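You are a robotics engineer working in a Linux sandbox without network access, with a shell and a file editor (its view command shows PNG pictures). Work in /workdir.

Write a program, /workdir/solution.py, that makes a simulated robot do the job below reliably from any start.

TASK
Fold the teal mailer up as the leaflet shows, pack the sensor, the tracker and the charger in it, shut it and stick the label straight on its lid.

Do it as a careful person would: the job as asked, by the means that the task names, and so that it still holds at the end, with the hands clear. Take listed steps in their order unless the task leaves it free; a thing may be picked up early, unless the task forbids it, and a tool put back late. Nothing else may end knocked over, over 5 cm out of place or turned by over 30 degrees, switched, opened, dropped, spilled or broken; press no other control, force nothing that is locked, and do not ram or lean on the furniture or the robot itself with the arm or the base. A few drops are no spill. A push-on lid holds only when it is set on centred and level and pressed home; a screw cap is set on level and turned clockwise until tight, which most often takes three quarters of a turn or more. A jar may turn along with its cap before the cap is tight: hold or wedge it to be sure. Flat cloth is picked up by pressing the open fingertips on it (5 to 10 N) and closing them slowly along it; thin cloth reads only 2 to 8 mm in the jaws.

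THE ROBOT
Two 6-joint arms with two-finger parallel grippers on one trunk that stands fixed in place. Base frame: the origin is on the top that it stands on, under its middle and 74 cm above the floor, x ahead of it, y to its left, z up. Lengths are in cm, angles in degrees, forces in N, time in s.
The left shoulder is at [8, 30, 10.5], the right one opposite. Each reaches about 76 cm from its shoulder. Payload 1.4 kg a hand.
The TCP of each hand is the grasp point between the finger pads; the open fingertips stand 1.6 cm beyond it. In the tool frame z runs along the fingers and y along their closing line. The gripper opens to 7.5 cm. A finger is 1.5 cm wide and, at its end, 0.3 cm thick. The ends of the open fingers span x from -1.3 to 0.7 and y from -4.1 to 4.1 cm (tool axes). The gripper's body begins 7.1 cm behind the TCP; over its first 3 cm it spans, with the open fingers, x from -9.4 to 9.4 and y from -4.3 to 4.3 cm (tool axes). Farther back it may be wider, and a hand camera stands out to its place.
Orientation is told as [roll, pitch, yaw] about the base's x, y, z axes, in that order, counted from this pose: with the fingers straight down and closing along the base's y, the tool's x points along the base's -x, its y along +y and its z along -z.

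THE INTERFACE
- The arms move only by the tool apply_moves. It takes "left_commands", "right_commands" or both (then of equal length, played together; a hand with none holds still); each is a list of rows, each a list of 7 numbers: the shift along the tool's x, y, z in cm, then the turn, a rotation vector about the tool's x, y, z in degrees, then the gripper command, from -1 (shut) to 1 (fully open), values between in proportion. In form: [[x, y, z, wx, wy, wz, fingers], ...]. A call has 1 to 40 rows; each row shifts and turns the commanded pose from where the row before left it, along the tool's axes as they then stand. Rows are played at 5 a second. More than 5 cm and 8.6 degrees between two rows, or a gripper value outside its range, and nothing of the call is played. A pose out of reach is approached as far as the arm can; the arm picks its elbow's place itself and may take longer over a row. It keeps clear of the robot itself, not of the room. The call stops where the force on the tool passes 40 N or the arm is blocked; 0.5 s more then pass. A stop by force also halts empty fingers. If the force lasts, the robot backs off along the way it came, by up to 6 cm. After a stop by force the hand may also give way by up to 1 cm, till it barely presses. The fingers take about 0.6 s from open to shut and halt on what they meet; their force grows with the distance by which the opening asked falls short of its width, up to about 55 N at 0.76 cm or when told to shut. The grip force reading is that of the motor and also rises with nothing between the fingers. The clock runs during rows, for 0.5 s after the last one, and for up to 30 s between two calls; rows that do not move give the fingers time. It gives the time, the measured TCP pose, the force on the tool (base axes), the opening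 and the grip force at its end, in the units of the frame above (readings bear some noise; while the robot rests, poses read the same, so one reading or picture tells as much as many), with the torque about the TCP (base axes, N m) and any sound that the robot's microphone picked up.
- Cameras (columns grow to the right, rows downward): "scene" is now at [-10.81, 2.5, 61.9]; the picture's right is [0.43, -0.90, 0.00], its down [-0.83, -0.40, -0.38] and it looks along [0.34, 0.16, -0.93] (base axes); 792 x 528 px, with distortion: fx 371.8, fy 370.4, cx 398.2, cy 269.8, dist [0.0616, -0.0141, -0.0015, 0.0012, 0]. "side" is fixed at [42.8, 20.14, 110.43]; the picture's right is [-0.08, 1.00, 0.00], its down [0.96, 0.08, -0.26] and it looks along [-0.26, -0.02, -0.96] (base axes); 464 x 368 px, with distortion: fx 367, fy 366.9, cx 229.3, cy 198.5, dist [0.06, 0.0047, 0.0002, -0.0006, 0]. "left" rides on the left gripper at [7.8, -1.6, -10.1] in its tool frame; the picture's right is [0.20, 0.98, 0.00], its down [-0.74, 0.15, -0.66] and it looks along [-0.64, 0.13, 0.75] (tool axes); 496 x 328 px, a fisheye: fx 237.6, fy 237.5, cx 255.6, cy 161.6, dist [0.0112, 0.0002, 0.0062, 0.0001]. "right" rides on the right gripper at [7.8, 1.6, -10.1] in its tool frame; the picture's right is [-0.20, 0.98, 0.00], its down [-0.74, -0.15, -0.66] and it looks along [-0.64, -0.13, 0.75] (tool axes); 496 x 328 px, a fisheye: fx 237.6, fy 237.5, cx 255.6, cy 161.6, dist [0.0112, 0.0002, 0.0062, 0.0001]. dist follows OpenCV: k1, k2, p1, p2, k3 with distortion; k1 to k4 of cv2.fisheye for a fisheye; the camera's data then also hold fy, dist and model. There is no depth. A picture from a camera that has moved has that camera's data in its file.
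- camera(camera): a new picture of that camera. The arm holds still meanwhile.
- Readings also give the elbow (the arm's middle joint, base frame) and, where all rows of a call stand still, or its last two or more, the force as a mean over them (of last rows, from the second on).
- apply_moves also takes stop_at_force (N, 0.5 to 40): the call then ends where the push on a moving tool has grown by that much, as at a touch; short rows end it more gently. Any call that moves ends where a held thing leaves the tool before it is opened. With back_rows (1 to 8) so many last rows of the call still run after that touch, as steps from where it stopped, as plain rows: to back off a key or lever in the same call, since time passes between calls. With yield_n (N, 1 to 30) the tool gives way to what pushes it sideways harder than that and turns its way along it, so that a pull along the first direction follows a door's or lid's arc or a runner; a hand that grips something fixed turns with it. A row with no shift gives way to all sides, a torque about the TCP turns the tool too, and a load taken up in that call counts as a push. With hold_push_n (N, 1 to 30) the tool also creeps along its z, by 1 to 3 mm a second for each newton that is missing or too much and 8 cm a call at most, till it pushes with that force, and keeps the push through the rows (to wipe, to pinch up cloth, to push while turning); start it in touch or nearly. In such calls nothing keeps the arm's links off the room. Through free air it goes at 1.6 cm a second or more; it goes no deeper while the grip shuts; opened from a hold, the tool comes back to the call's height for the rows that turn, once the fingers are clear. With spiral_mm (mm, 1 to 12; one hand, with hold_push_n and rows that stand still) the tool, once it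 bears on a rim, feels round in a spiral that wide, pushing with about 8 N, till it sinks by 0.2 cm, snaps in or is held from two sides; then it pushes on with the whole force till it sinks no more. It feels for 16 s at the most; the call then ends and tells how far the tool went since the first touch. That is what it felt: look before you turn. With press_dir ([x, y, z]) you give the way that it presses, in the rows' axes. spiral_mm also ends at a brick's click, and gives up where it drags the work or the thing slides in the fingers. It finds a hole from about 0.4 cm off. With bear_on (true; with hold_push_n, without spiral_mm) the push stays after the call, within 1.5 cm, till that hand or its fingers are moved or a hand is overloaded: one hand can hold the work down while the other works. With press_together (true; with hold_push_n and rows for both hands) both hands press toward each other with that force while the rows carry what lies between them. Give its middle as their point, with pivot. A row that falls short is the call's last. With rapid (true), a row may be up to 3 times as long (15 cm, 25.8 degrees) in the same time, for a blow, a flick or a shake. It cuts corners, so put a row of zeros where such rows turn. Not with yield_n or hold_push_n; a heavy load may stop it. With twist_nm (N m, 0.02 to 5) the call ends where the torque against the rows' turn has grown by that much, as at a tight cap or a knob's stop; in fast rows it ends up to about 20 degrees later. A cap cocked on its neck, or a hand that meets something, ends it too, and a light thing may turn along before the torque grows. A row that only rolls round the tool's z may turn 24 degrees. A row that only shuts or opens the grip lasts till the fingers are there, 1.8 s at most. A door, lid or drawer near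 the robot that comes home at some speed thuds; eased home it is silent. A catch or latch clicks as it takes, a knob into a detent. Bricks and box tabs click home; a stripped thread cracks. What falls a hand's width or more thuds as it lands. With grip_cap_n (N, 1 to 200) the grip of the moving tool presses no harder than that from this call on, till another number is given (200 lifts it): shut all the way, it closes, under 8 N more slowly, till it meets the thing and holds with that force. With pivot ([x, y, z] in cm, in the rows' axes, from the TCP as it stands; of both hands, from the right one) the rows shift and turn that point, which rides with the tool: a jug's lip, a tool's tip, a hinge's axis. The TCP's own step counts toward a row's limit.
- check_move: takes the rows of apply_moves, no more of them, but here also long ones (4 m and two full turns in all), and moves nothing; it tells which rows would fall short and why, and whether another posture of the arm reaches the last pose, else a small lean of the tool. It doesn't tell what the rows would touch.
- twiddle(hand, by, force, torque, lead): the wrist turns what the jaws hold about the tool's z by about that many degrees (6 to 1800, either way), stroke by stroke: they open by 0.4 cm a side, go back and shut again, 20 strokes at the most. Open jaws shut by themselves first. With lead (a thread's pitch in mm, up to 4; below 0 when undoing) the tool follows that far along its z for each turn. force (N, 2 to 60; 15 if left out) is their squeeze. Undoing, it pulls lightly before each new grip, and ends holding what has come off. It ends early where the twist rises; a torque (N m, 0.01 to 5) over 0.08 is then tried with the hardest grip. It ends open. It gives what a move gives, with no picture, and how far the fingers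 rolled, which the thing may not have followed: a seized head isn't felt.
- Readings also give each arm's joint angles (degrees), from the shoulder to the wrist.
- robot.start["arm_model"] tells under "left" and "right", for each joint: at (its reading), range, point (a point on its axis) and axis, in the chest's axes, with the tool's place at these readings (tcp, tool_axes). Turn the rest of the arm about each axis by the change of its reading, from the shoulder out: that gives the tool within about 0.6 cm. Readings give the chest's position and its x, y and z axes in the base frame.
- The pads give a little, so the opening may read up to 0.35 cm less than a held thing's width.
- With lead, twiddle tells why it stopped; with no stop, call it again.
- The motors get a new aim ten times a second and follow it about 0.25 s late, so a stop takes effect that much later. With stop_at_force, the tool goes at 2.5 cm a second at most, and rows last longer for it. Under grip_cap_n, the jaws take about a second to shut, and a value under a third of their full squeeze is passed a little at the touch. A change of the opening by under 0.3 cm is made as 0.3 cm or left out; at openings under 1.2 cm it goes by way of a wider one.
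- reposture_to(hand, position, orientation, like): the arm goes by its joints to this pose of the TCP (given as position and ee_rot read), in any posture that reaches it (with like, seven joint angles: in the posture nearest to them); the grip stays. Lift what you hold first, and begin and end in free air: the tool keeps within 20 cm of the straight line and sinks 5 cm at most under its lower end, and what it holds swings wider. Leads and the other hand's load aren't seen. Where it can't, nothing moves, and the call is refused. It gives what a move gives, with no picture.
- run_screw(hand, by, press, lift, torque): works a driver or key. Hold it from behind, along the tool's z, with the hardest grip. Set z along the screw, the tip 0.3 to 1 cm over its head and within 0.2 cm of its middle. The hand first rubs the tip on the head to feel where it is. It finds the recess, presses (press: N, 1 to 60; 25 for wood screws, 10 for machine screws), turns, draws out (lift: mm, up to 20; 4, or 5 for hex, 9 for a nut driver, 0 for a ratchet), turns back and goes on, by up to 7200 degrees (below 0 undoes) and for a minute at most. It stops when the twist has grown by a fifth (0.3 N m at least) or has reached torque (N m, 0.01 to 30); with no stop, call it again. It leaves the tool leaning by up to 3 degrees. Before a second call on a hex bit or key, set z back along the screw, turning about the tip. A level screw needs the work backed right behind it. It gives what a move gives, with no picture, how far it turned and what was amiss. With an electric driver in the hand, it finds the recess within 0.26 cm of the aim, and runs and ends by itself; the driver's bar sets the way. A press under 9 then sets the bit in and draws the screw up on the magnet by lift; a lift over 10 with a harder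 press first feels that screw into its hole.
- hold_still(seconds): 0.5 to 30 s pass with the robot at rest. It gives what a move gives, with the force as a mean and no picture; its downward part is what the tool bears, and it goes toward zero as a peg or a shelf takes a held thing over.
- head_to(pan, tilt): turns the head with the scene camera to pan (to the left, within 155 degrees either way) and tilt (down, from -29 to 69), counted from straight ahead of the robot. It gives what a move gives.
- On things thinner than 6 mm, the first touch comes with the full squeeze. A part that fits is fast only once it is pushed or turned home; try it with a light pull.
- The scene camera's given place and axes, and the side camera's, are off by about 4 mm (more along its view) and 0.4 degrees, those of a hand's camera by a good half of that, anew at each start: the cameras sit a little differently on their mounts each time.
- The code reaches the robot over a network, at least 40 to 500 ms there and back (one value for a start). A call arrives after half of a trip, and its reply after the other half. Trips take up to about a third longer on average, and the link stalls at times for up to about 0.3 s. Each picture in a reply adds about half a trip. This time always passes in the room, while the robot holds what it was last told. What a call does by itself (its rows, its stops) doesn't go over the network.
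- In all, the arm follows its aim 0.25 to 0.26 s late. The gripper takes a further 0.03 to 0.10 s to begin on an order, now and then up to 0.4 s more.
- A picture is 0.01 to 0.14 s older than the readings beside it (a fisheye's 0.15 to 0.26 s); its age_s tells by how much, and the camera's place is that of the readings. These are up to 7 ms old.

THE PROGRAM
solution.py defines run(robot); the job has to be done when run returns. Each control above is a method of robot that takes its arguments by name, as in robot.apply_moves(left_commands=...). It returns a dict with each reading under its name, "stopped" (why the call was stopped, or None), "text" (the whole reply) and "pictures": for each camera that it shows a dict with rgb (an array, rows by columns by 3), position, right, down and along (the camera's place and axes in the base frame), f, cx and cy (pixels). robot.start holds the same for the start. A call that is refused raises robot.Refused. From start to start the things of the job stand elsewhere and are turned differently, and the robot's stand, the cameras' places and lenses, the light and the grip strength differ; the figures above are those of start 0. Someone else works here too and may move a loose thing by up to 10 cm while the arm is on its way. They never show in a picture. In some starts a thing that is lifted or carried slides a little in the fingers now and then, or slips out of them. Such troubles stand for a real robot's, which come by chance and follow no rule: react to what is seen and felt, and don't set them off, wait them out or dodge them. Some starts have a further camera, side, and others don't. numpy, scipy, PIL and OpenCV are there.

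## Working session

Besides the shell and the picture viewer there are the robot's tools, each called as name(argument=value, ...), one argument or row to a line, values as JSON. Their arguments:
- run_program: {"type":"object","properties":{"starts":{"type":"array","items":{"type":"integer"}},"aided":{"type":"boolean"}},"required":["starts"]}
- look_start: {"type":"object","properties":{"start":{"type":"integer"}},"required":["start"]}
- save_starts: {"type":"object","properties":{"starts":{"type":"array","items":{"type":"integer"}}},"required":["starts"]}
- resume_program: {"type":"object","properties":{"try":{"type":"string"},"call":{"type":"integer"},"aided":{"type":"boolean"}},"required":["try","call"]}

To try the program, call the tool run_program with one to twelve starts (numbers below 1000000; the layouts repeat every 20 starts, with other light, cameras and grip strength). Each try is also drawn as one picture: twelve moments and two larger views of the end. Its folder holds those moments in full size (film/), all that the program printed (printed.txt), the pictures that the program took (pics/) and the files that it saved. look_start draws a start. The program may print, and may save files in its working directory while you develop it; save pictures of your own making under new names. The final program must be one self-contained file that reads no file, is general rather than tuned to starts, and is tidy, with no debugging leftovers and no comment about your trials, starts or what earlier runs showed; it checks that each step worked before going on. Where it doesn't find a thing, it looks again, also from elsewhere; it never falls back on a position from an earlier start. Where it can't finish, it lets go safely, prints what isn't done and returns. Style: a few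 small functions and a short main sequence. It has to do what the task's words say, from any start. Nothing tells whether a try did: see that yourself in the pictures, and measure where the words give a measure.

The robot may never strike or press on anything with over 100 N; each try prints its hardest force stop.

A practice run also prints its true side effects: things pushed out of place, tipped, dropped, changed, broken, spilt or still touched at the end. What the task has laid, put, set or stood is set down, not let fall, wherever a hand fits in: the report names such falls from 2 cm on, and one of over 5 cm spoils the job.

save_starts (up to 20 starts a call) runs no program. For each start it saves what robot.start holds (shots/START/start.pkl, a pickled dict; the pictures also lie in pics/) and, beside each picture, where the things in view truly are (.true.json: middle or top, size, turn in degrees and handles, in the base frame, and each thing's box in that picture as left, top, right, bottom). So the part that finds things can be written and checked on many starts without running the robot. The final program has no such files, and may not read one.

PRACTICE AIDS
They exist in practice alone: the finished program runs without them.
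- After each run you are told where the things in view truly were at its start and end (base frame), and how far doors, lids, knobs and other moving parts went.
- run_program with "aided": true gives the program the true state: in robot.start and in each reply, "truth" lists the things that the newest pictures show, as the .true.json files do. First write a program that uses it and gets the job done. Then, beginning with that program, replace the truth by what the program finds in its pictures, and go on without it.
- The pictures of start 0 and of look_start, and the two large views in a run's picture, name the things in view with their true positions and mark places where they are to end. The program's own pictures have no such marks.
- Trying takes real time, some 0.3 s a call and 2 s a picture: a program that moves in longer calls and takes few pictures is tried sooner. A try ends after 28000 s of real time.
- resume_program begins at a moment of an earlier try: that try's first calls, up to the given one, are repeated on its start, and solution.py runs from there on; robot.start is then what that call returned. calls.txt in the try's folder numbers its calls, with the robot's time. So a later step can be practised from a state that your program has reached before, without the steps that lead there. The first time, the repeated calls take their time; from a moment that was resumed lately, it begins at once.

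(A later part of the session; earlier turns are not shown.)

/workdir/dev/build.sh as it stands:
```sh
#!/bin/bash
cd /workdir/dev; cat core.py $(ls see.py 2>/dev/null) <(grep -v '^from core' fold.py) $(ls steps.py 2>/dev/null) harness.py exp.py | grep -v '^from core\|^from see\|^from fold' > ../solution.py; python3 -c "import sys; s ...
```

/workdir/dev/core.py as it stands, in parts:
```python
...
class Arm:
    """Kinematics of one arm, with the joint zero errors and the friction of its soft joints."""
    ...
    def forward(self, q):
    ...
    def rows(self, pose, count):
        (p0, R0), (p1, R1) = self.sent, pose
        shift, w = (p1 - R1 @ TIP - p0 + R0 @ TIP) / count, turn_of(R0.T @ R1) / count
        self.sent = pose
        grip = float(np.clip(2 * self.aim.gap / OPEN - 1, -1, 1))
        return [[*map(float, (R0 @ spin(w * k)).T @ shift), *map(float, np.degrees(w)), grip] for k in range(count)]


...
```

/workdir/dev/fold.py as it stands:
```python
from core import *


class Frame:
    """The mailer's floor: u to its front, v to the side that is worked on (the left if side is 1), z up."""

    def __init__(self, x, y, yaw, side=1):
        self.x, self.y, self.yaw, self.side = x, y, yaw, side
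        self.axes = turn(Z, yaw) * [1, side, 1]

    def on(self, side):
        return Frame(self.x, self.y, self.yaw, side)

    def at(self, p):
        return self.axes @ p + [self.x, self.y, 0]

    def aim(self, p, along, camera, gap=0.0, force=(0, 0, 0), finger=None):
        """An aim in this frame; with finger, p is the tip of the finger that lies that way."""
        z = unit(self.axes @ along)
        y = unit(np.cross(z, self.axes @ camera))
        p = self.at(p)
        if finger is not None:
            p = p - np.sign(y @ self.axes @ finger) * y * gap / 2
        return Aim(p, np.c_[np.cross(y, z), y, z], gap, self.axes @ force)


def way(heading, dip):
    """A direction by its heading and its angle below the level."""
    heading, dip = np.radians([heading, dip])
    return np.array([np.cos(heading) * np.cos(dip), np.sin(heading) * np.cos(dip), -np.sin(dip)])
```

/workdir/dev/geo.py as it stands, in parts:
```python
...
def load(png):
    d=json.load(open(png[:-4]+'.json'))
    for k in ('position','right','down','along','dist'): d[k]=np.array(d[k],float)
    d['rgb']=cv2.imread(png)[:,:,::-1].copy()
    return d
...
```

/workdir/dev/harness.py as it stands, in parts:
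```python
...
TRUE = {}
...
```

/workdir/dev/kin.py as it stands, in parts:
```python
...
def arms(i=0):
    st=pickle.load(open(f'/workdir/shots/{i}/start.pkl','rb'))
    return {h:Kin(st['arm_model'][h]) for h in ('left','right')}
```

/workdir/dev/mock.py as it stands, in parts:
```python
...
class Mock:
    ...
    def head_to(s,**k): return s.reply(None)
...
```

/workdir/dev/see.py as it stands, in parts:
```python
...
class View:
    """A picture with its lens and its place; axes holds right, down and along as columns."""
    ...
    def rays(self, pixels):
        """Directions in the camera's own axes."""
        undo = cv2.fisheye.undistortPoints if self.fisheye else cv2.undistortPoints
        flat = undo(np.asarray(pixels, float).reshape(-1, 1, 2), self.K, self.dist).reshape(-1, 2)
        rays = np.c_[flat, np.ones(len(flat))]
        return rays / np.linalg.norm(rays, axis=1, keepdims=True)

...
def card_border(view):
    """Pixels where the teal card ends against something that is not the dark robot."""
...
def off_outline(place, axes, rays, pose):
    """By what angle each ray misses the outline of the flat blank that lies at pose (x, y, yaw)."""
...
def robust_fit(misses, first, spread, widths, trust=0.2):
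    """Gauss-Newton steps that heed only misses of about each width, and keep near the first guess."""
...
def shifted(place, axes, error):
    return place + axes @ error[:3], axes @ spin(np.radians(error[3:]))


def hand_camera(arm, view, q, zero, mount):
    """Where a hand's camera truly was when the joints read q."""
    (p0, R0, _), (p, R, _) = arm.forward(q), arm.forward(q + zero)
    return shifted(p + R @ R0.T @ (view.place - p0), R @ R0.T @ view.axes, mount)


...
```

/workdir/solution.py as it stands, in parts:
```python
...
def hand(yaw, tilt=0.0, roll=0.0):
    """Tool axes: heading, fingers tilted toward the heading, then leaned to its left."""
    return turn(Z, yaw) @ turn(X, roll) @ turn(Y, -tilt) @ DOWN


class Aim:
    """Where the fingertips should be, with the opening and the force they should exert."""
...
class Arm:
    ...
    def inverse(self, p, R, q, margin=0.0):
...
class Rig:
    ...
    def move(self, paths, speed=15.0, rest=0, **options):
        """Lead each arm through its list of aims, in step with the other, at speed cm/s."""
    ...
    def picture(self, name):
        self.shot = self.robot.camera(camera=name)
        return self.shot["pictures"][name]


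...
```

View /workdir/view/m.png

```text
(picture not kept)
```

```bash
cd /workdir/dev; cat > tv.py <<'E'
import pickle,sys,time,glob
from see import *
np.set_printoptions(precision=2,suppress=True,linewidth=200)
ALL=[]
for f in sorted(glob.glob(sys.argv[1])):
    st,data,T=pickle.load(open(f,'rb')); arms=[Arm(st,'left'),Arm(st,'right')]
    t=T['teal mailer']; pose=[*t['centre'][:2],t['yaw']-90]; print(f)
    scene=View(data[0][1]); r=scene.rays(card_border(scene))
    x=robust_fit(lambda x:off_outline(*shifted(scene.place,scene.axes,x),r,pose),np.zeros(6),np.full(6,.4),np.geomspace(.03,.002,20)); print(' scene',x)
    for name in('left','right'):
        arm=arms[name=='right']; prev=arm.q
        for n,p,q in data[1:]:
            if n!=name: continue
            v=View(p); r=v.rays(card_border(v)); fn=lambda z:off_outline(*hand_camera(arm,v,q,np.radians(z),np.zeros(6)),r,pose)
            z=robust_fit(fn,np.zeros(6),np.full(6,3.),np.geomspace(.08,.003,30)); m=fn(z)
            a,b=arm.forward(q),arm.forward(q+np.radians(z)); ALL.append((f,name,q,z))
            print(' ',name[0],np.degrees(q).round(),np.sign(q-prev).astype(int),'z',z.round(1),'tip',(b[0]-a[0]).round(1),len(m),f'{np.median(np.abs(m))*237:.2f}'); prev=q
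E
python3 tv.py '../runs/015*1[12]/views.pkl'
```

```text
../runs/015_start11/views.pkl
 scene [-0.25  0.09 -0.15 -0.24 -0.23 -0.1 ]
  l [ 21. -20. 121.  67.  68. -62.] [ 1 -1  1 -1 -1 -1] z [ 1.9 -4.6  3.  -4.3  0.8  0.5] tip [ 0.3 -0.6  0.3] 168 0.25
  l [ 14.  18.  95.  76.  60. -86.] [-1  1 -1  1 -1 -1] z [ 0.9 -4.7  6.1 -7.4  0.3 -0.5] tip [ 0.3 -0.5 -0.3] 166 0.27
  l [ 24.   1. 106.  60.  68. -97.] [ 1 -1  1 -1  1 -1] z [ 1.8 -3.9  4.1 -5.4  0.8  0.3] tip [-0.  -0.9  0.5] 154 0.26
  l [ 46. -18. 126.  55.  98. -36.] [ 1 -1  1 -1  1  1] z [ 3.8 -3.1  2.2 -4.2  1.5  0.3] tip [-0.1 -1.6  0.5] 144 0.28
  l [ 12.  -6. 101.  63.  74. -49.] [-1  1 -1  1 -1 -1] z [ 1.1 -3.4  2.5 -3.6  1.1 -0.7] tip [ 0.3 -0.3  0.8] 107 0.26
  l [ 24.  -7. 113.  74.  83. -69.] [ 1 -1  1  1  1 -1] z [ 2.8 -4.3  3.3 -4.4  0.5  1.2] tip [ 0.  -1.1  0.1] 239 0.37
  r [ 56.   9.  96.  54.  76. -31.] [ 1 -1  1 -1 -1 -1] z [-0.6  0.7  0.5 -0.1  1.2  2.9] tip [ 0.3 -0.6 -0.7] 161 0.24
  r [ 34.  39.  64.  83.  51. -65.] [-1  1 -1  1 -1 -1] z [ 0.7  1.3 -0.6  0.4  2.1  4.1] tip [-0.3 -0.2 -0.8] 147 0.33
  r [ 37.  34.  59.  87.  65. -88.] [ 1 -1 -1  1  1 -1] z [ 0.6  0.7 -0.5  0.7  2.3  4.6] tip [-0.2 -0.5 -0.4] 187 0.31
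  r [ 60.   3. 107.  51.  97. -26.] [ 1 -1  1 -1  1  1] z [ 0.   0.2  1.  -0.7  1.5  2.8] tip [ 0.1 -0.4 -0.5] 198 0.27
  r [ 56.  28.  58.  67.  88. -14.] [-1  1 -1  1 -1  1] z [ 0.1 -0.1  1.5 -0.7  1.2  3.5] tip [-0.1 -0.2 -0.7] 126 0.26
  r [ 70.  -0.  99.  58.  83. -30.] [ 1 -1  1 -1 -1 -1] z [-1.3 -0.1  1.4 -0.2  0.6  2.2] tip [ 0.6 -0.8 -0.7] 149 0.28
../runs/015_start12/views.pkl
 scene [-0.03  0.27 -0.27 -0.33 -0.05 -0.32]
  l [ 21. -20. 121.  67.  68. -62.] [ 1 -1  1 -1 -1 -1] z [-2.3  0.6 -0.5  1.4 -1.4 -0.6] tip [-0.1  0.5  0.1] 168 0.32
  l [ 13.  18.  95.  75.  60. -86.] [-1  1 -1  1 -1 -1] z [-1.6  0.7 -0.9  1.2 -1.4 -0.2] tip [0.1 0.4 0.2] 119 0.27
  l [ 23.   2. 106.  60.  68. -97.] [ 1 -1  1 -1  1 -1] z [-1.9  0.1 -0.5  1.7 -1.5  0.1] tip [-0.2  0.8  0.1] 127 0.25
  l [ 45. -15. 124.  50.  98. -36.] [ 1 -1  1 -1  1  1] z [-1.1 -0.6 -0.   1.7 -0.9  0.5] tip [-0.5  0.7  0. ] 133 0.19
  l [ 11.  -5.  99.  64.  74. -50.] [-1  1 -1  1 -1 -1] z [-1.8 -0.4 -0.1  1.6 -1.6 -0.2] tip [-0.5  0.6  0.1] 108 0.25
  l [ 24.  -6. 112.  75.  83. -70.] [ 1 -1  1  1  1 -1] z [-1.9  0.7 -0.8  1.2 -1.6 -0.4] tip [-0.1  0.3  0.1] 185 0.26
  r [ 57.   9.  96.  54.  76. -31.] [ 1 -1  1 -1 -1 -1] z [-1.8  1.8  0.2  1.5 -2.5 -3.1] tip [ 0.1 -0.8 -1.2] 229 0.32
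  r [ 34.  38.  64.  82.  51. -65.] [-1  1 -1  1 -1 -1] z [-1.2  2.3 -2.3  2.2 -2.2 -1.7] tip [ 0.3 -0.1 -0.3] 167 0.33
  r [ 37.  34.  59.  87.  65. -88.] [ 1 -1 -1  1  1 -1] z [-1.4  1.4 -0.3  1.1 -2.6 -2.3] tip [ 0.  -0.2 -0.7] 166 0.29
  r [ 65.   5. 106.  50.  97. -26.] [ 1 -1  1 -1  1  1] z [-2.3  1.6  0.9  0.5 -2.9 -3.8] tip [ 0.3 -1.  -1.5] 216 0.27
  r [ 56.  27.  59.  66.  88. -15.] [-1  1 -1  1 -1  1] z [-0.4  0.7  0.9  1.1 -1.3 -2.1] tip [-0.3 -0.6 -1.2] 110 0.21
  r [ 70.  -1.  99.  58.  83. -30.] [ 1 -1  1 -1 -1 -1] z [-1.8  1.3  1.1  1.1 -2.3 -3.1] tip [ 0.2 -0.9 -1.4] 206 0.34
```

```bash
cd /workdir/dev
cat > exp.py <<'E'

class Job(Rig):
    pass
def views(job):
    job.robot.head_to(pan=0,tilt=69)
    data=[('scene',job.picture('scene'),None)]; rng=np.random.default_rng(3); arms=(job.left,job.right); poses=[]
    while len(poses)<16:
        pair=[]
        for arm,s in zip(arms,(-1,1)):
            while True:
                p=np.array([28,20 if s<0 else -2,10.])+rng.uniform(-1,1,3)*[9,3,5]; H=hand(s*rng.uniform(45,125),rng.uniform(5,45),rng.uniform(-20,20))
                q,e=arm.inverse(p,H,arm.home,margin=4); cam=p+H@[7.8,0,-11.7]; hit=cam+(H@[-.64,0,.75])*18
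                if e<.01 and np.hypot(cam[0]-8,cam[1]+30*s)>15 and hit[0]<33 and (H@[-.64,0,.75])[2]<-.3: break
            pair.append(Aim(p,H))
        poses.append(pair)
    for k in list(range(16))+[0,3,0,7,3,0]:
        job.move(dict(zip(arms,poses[k])),rest=4)
        data+=[(arm.name,job.picture(arm.name),arm.q) for arm in arms]
    pickle.dump((job.robot.start,data,TRUE),open('views.pkl','wb'))
STEPS=[views]; LAST=9
E
./build.sh
```

```text
(no output)
```

run_program(
  starts=[11,14],
  aided=true,
)

```text
start 11: the program ran to its end; ended at 71 s after 69 calls; force stops 0; side effects: none; picture: runs/016_start11/film.png
truly, at the start (base frame, cm): teal mailer middle [25.8, 9.1, 0.2], turned 92.0 degrees; sensor middle [24.7, -21.1, 0.9], turned 88.0 degrees; teal mailer inside top [25.4, 9.1, 0.3], turned 92.0 degrees; tracker middle [13.4, -19.8, 0.9], turned 118.0 degrees; charger middle [1.3, -14.4, 0.9], turned 87.0 degrees; label middle [13.2, 53.2, 7.5], turned 119.0 degrees; teal mailer right front ear middle [34.1, 21.3, 0.2], turned to -0.0 degrees (shut 90.0, open 0.0); teal mailer right inner wall middle [25.3, 29.0, 0.2], turned to 0.0 degrees (shut 90.0, open 0.0); teal mailer right wall top middle [25.4, 25.6, 0.2], turned to 0.0 degrees (shut 90.0, open 0.0); teal mailer right outer wall middle [25.5, 22.1, 0.2], turned to -0.0 degrees (shut 90.0, open 0.0); teal mailer front wall middle [34.6, 9.3, 0.2], turned to -0.0 degrees (shut 90.0, open 0.0); teal mailer left inner wall middle [26.4, -10.8, 0.2], turned to 0.0 degrees (shut 90.0, open 0.0); teal mailer right back ear middle [16.8, 20.8, 0.2], turned to 0.0 degrees (shut 90.0, open 0.0); teal mailer left wall top middle [26.3, -7.4, 0.2], turned to 0.0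 degrees (shut 90.0, open 0.0); teal mailer left front ear middle [34.8, -2.6, 0.2], turned to -0.0 degrees (shut 90.0, open 0.0); teal mailer left outer wall middle [26.2, -3.9, 0.2], turned to -0.0 degrees (shut 90.0, open 0.0)
truly, at the end (base frame, cm): teal mailer middle [25.8, 9.1, 0.2], turned 92.0 degrees; sensor middle [24.7, -21.1, 0.9], turned 88.0 degrees; teal mailer inside top [25.4, 9.1, 0.3], turned 92.0 degrees; tracker middle [13.4, -19.8, 0.9], turned 118.0 degrees; charger middle [1.3, -14.4, 0.9], turned 87.0 degrees; label middle [13.2, 53.2, 7.5], turned 119.0 degrees; teal mailer left front ear middle [34.8, -2.6, 0.2], turned to -0.0 degrees (shut 90.0, open 0.0); teal mailer left outer wall middle [26.2, -3.9, 0.2], turned to -0.0 degrees (shut 90.0, open 0.0); teal mailer left wall top middle [26.3, -7.4, 0.2], turned to 0.0 degrees (shut 90.0, open 0.0); teal mailer left inner wall middle [26.4, -10.8, 0.2], turned to 0.0 degrees (shut 90.0, open 0.0); teal mailer right outer wall middle [25.5, 22.1, 0.2], turned to -0.0 degrees (shut 90.0, open 0.0); teal mailer left back ear middle [17.5, -3.1, 0.2], turned to 0.0 degrees (shut 90.0, open 0.0); teal mailer right wall top middle [25.4, 25.6, 0.2], turned to 0.0 degrees (shut 90.0, open 0.0); teal mailer front wall middle [34.6, 9.3, 0.2], turned to -0.0 degrees (shut 90.0, open 0.0); teal mailer right front ear middle [34.1, 21.3, 0.2], turned to -0.0 degrees (shut 90.0, open 0.0); teal mailer right inner wall middle [25.3, 29.0, 0.2], turned to 0.0 degrees (shut 90.0, open 0.0)
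truly, parts that move: teal mailer right front ear turns from 90 (shut) to 0 (open) degrees: -0 at the start, -0 to -0 on the way, -0 at the end; teal mailer right inner wall turns from 90 (shut) to 0 (open) degrees: 0 at the start, 0 to 0 on the way, 0 at the end; teal mailer right wall top turns from 90 (shut) to 0 (open) degrees: 0 at the start, 0 to 0 on the way, 0 at the end; teal mailer right outer wall turns from 90 (shut) to 0 (open) degrees: -0 at the start, -0 to -0 on the way, -0 at the end; teal mailer front wall turns from 90 (shut) to 0 (open) degrees: -0 at the start, -0 to -0 on the way, -0 at the end; teal mailer left inner wall turns from 90 (shut) to 0 (open) degrees: 0 at the start, 0 to 0 on the way, 0 at the end; teal mailer right back ear turns from 90 (shut) to 0 (open) degrees: 0 at the start, 0 to 0 on the way, 0 at the end; teal mailer left wall top turns from 90 (shut) to 0 (open) degrees: 0 at the start, 0 to 0 on the way, 0 at the end
== 1 views call 69 t 70.7 cpu 1

start 14: the program ran to its end; ended at 70 s after 69 calls; force stops 0; side effects: none; picture: runs/016_start14/film.png
truly, at the start (base frame, cm): teal mailer middle [23.5, 13.0, 0.2], turned 101.0 degrees; sensor middle [26.9, -18.1, 0.9], turned 127.0 degrees; teal mailer inside top [23.1, 12.9, 0.3], turned 101.0 degrees; tracker middle [17.2, -13.2, 0.9], turned 103.0 degrees; charger middle [7.6, -14.6, 0.9], turned 119.0 degrees; label middle [3.7, 45.2, 7.5], turned 58.0 degrees; teal mailer right front ear middle [29.7, 26.4, 0.2], turned to -0.0 degrees (shut 90.0, open 0.0); teal mailer front wall middle [32.1, 14.7, 0.2], turned to 0.0 degrees (shut 90.0, open 0.0); teal mailer right outer wall middle [21.0, 25.8, 0.2], turned to -0.0 degrees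 (shut 90.0, open 0.0); teal mailer right wall top middle [20.3, 29.2, 0.2], turned to 0.0 degrees (shut 90.0, open 0.0); teal mailer right inner wall middle [19.7, 32.6, 0.2], turned to 0.0 degrees (shut 90.0, open 0.0); teal mailer left inner wall middle [27.2, -6.5, 0.2], turned to 0.0 degrees (shut 90.0, open 0.0); teal mailer left front ear middle [34.2, 2.9, 0.2], turned to -0.0 degrees (shut 90.0, open 0.0); teal mailer right back ear middle [12.7, 23.1, 0.2], turned to 0.0 degrees (shut 90.0, open 0.0); teal mailer left wall top middle [26.6, -3.2, 0.2], turned to 0.0 degrees (shut 90.0, open 0.0); teal mailer back wall middle [14.8, 11.3, 0.2], turned to -0.0 degrees (shut 90.0, open 0.0)
truly, at the end (base frame, cm): teal mailer middle [23.5, 13.0, 0.2], turned 101.0 degrees; sensor middle [26.9, -18.1, 0.9], turned 127.0 degrees; teal mailer inside top [23.1, 12.9, 0.3], turned 101.0 degrees; tracker middle [17.2, -13.2, 0.9], turned 103.0 degrees; charger middle [7.6, -14.6, 0.9], turned 119.0 degrees; label middle [3.7, 45.2, 7.5], turned 58.0 degrees; teal mailer left inner wall middle [27.2, -6.5, 0.2], turned to 0.0 degrees (shut 90.0, open 0.0); teal mailer left wall top middle [26.6, -3.2, 0.2], turned to 0.0 degrees (shut 90.0, open 0.0); teal mailer left outer wall middle [25.9, 0.2, 0.2], turned to -0.0 degrees (shut 90.0, open 0.0); teal mailer left front ear middle [34.2, 2.9, 0.2], turned to -0.0 degrees (shut 90.0, open 0.0); teal mailer right front ear middle [29.7, 26.4, 0.2], turned to -0.0 degrees (shut 90.0, open 0.0); teal mailer right outer wall middle [21.0, 25.8, 0.2], turned to -0.0 degrees (shut 90.0, open 0.0); teal mailer front wall middle [32.1, 14.7, 0.2], turned to 0.0 degrees (shut 90.0, open 0.0); teal mailer left back ear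 middle [17.2, -0.4, 0.2], turned to 0.0 degrees (shut 90.0, open 0.0); teal mailer right wall top middle [20.3, 29.2, 0.2], turned to 0.0 degrees (shut 90.0, open 0.0); teal mailer right inner wall middle [19.7, 32.6, 0.2], turned to 0.0 degrees (shut 90.0, open 0.0)
truly, parts that move: teal mailer right front ear turns from 90 (shut) to 0 (open) degrees: -0 at the start, -0 to -0 on the way, -0 at the end; teal mailer front wall turns from 90 (shut) to 0 (open) degrees: 0 at the start, 0 to 0 on the way, 0 at the end; teal mailer right outer wall turns from 90 (shut) to 0 (open) degrees: -0 at the start, -0 to -0 on the way, -0 at the end; teal mailer right wall top turns from 90 (shut) to 0 (open) degrees: 0 at the start, 0 to 0 on the way, 0 at the end; teal mailer right inner wall turns from 90 (shut) to 0 (open) degrees: 0 at the start, 0 to 0 on the way, 0 at the end; teal mailer left inner wall turns from 90 (shut) to 0 (open) degrees: 0 at the start, 0 to 0 on the way, 0 at the end; teal mailer left front ear turns from 90 (shut) to 0 (open) degrees: -0 at the start, -0 to -0 on the way, -0 at the end; teal mailer right back ear turns from 90 (shut) to 0 (open) degrees: 0 at the start, 0 to 0 on the way, 0 at the end
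== 1 views call 69 t 69.8 cpu 1
```

```bash
cd /workdir/dev; cat > tv.py <<'E'
import pickle,sys,time,glob
from see import *
np.set_printoptions(precision=2,suppress=True,linewidth=200)
ALL={}
for f in sorted(glob.glob(sys.argv[1])):
    st,data,T=pickle.load(open(f,'rb')); arms=[Arm(st,'left'),Arm(st,'right')]
    t=T['teal mailer']; a=T['teal mailer right inner wall']['centre']; b=T['teal mailer left inner wall']['centre']
    pose=[*t['centre'][:2],np.degrees(np.arctan2(b[0]-a[0],a[1]-b[1]))]; print(f,pose)
    for name in('left','right'):
        arm=arms[name=='right']; prev=arm.q; rows=[]
        for n,p,q in data[1:]:
            if n!=name: continue
            v=View(p); r=v.rays(card_border(v)); fn=lambda z:off_outline(*hand_camera(arm,v,q,np.radians(z),np.zeros(6)),r,pose)
            z=robust_fit(fn,np.zeros(6),np.full(6,5.),np.geomspace(.08,.003,30)); m=fn(z)
            a,b=arm.forward(q),arm.forward(q+np.radians(z)); rows.append((q,np.sign(q-prev),z,v,r,np.median(np.abs(m))*237))
            if '11' in f and name=='left': print(' ',name[0],np.degrees(q).round(),np.sign(q-prev).astype(int),'z',z.round(1),'tip',(b[0]-a[0]).round(1),len(m),f'{np.median(np.abs(m))*237:.2f}')
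            prev=q
        ALL[f,name]=(arm,pose,rows)
pickle.dump(ALL,open('allv.pkl','wb'))
E
python3 tv.py '../runs/016*/views.pkl'
```

```text
../runs/016_start11/views.pkl [25.8, 9.1, np.float64(1.583148670784301)]
  l [  21.  -15.  113.   79.   73. -101.] [ 1 -1  1 -1 -1 -1] z [ 2.1 -4.3  3.  -4.4  0.4  0.5] tip [ 0.2 -0.9  0.3] 196 0.23
  l [ 32. -14. 114.  74.  77. -87.] [ 1  1  1 -1  1  1] z [ 3.1 -3.8  2.9 -4.5  0.7  1.1] tip [-0.  -1.3  0.3] 210 0.23
  l [ 10.  -3. 109.  72.  58. -87.] [-1  1 -1 -1 -1  1] z [ 0.8 -4.7  4.4 -5.1  0.3 -1.2] tip [ 0.2 -0.3  0.1] 179 0.23
  l [ 21. -11. 106.  78.  71. -53.] [ 1 -1 -1  1  1  1] z [ 2.6 -4.   3.  -4.7  0.9  0.4] tip [ 0.2 -0.9  0.1] 160 0.33
  l [ 25. -14. 124.  59.  76. -65.] [ 1 -1  1 -1  1 -1] z [ 2.3 -4.8  3.3 -4.1  1.   0.4] tip [ 0.1 -0.8  0.5] 180 0.29
  l [ 13.  -3. 116.  75.  68. -85.] [-1  1 -1  1 -1 -1] z [ 1.7 -4.8  4.1 -5.4  0.3 -0.4] tip [ 0.4 -0.7 -0.2] 233 0.45
  l [  16.  -21.  127.   59.   60. -100.] [ 1 -1  1 -1 -1 -1] z [ 1.4 -5.   3.1 -3.9  0.7 -0.2] tip [ 0.1 -0.5  0.7] 216 0.25
  l [ 25.  -0. 100.  76.  86. -58.] [ 1  1 -1  1  1  1] z [ 2.4 -3.8  3.5 -4.8  0.6  0. ] tip [ 0.1 -1.1  0.1] 185 0.32
  l [ 24. -11. 120.  69.  76. -91.] [-1 -1  1 -1 -1 -1] z [ 2.6 -4.3  3.2 -4.4  0.7  0.5] tip [ 0.1 -1.   0.2] 210 0.24
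  l [ 10. -12. 121.  61.  62. -87.] [-1 -1  1 -1 -1  1] z [ 1.3 -4.6  3.3 -4.2  0.4 -1.2] tip [ 0.3 -0.5  0.5] 199 0.29
  l [ 40. -24. 115.  80.  86. -78.] [ 1 -1 -1  1  1  1] z [ 5.  -3.   1.7 -3.7  1.1  2.7] tip [-0.3 -1.6  0.3] 198 0.24
  l [ 32. -10. 123.  60.  84. -92.] [-1  1  1 -1 -1 -1] z [ 3.1 -3.9  3.1 -4.2  1.   0.9] tip [-0.1 -1.2  0.4] 205 0.17
  l [ 16. -11. 110.  82.  58. -93.] [-1 -1 -1  1 -1 -1] z [ 1.5 -4.7  3.7 -5.   0.2 -0.2] tip [ 0.2 -0.6  0.1] 189 0.23
  l [ 15. -11. 118.  56.  68. -59.] [-1 -1  1 -1  1  1] z [ 0.9 -4.8  3.8 -4.4  0.3 -1.2] tip [ 0.1 -0.3  0.5] 136 0.29
  l [ 32. -24. 122.  67.  89. -59.] [ 1 -1  1  1  1 -1] z [ 4.1 -3.7  1.8 -3.   1.5  1.4] tip [-0.1 -1.3  0.6] 237 0.40
  l [ 23.  -7. 116.  83.  59. -78.] [-1  1 -1  1 -1 -1] z [ 2.  -4.7  4.1 -6.1 -0.   0.4] tip [ 0.3 -0.8 -0.7] 186 0.23
  l [  21.  -14.  113.   79.   73. -101.] [-1 -1 -1 -1  1 -1] z [ 2.3 -4.3  3.  -4.2  0.3  0.2] tip [ 0.1 -0.9  0.3] 198 0.22
  l [ 21. -10. 106.  78.  71. -53.] [ 1  1 -1 -1 -1  1] z [ 2.7 -4.1  3.2 -4.8  1.   0.2] tip [ 0.2 -0.9  0.1] 161 0.35
  l [  21.  -14.  113.   79.   73. -101.] [-1 -1  1  1  1 -1] z [ 2.5 -4.3  3.  -4.3  0.2  0.4] tip [ 0.1 -1.   0.4] 198 0.23
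  l [ 25.  -0. 100.  76.  86. -58.] [ 1  1 -1 -1  1  1] z [ 2.4 -4.   3.6 -4.7  0.6  0. ] tip [ 0.1 -1.1  0.2] 186 0.30
  l [ 22. -10. 106.  78.  71. -53.] [-1 -1  1  1 -1  1] z [ 2.6 -3.9  3.  -4.8  0.8  0.1] tip [ 0.3 -1.   0.1] 155 0.32
  l [  21.  -14.  113.   79.   73. -101.] [-1 -1  1  1  1 -1] z [ 2.4 -4.3  3.  -4.2  0.2  0.3] tip [ 0.1 -1.   0.3] 197 0.24
../runs/016_start14/views.pkl [23.5, 13.0, np.float64(10.858349474155958)]
```

```bash
cd /workdir; ls; ls dev; ls runs | tail -20
```

```text
dev
pics
runs
shots
solution.py
start0
view
allv.pkl
build.sh
calib.pkl
core.py
dbg.py
exp.py
flat.py
fold.py
geo.py
harness.py
kin.py
lib0.py
mock.py
montage.py
mt.py
off.py
see.py
sysid.py
t1.py
t2.py
t3.py
t4.py
t5.py
t6.py
tc.py
tv.py
003_start11
004_start11
005_start11
006_start11
007_start11
008_start11
008_start14
009_start11
010_start11
011_start11
012_start11
013_start11
014_start11
014_start14
015_start11
015_start12
015_start19
015_start7
016_start11
016_start14
```

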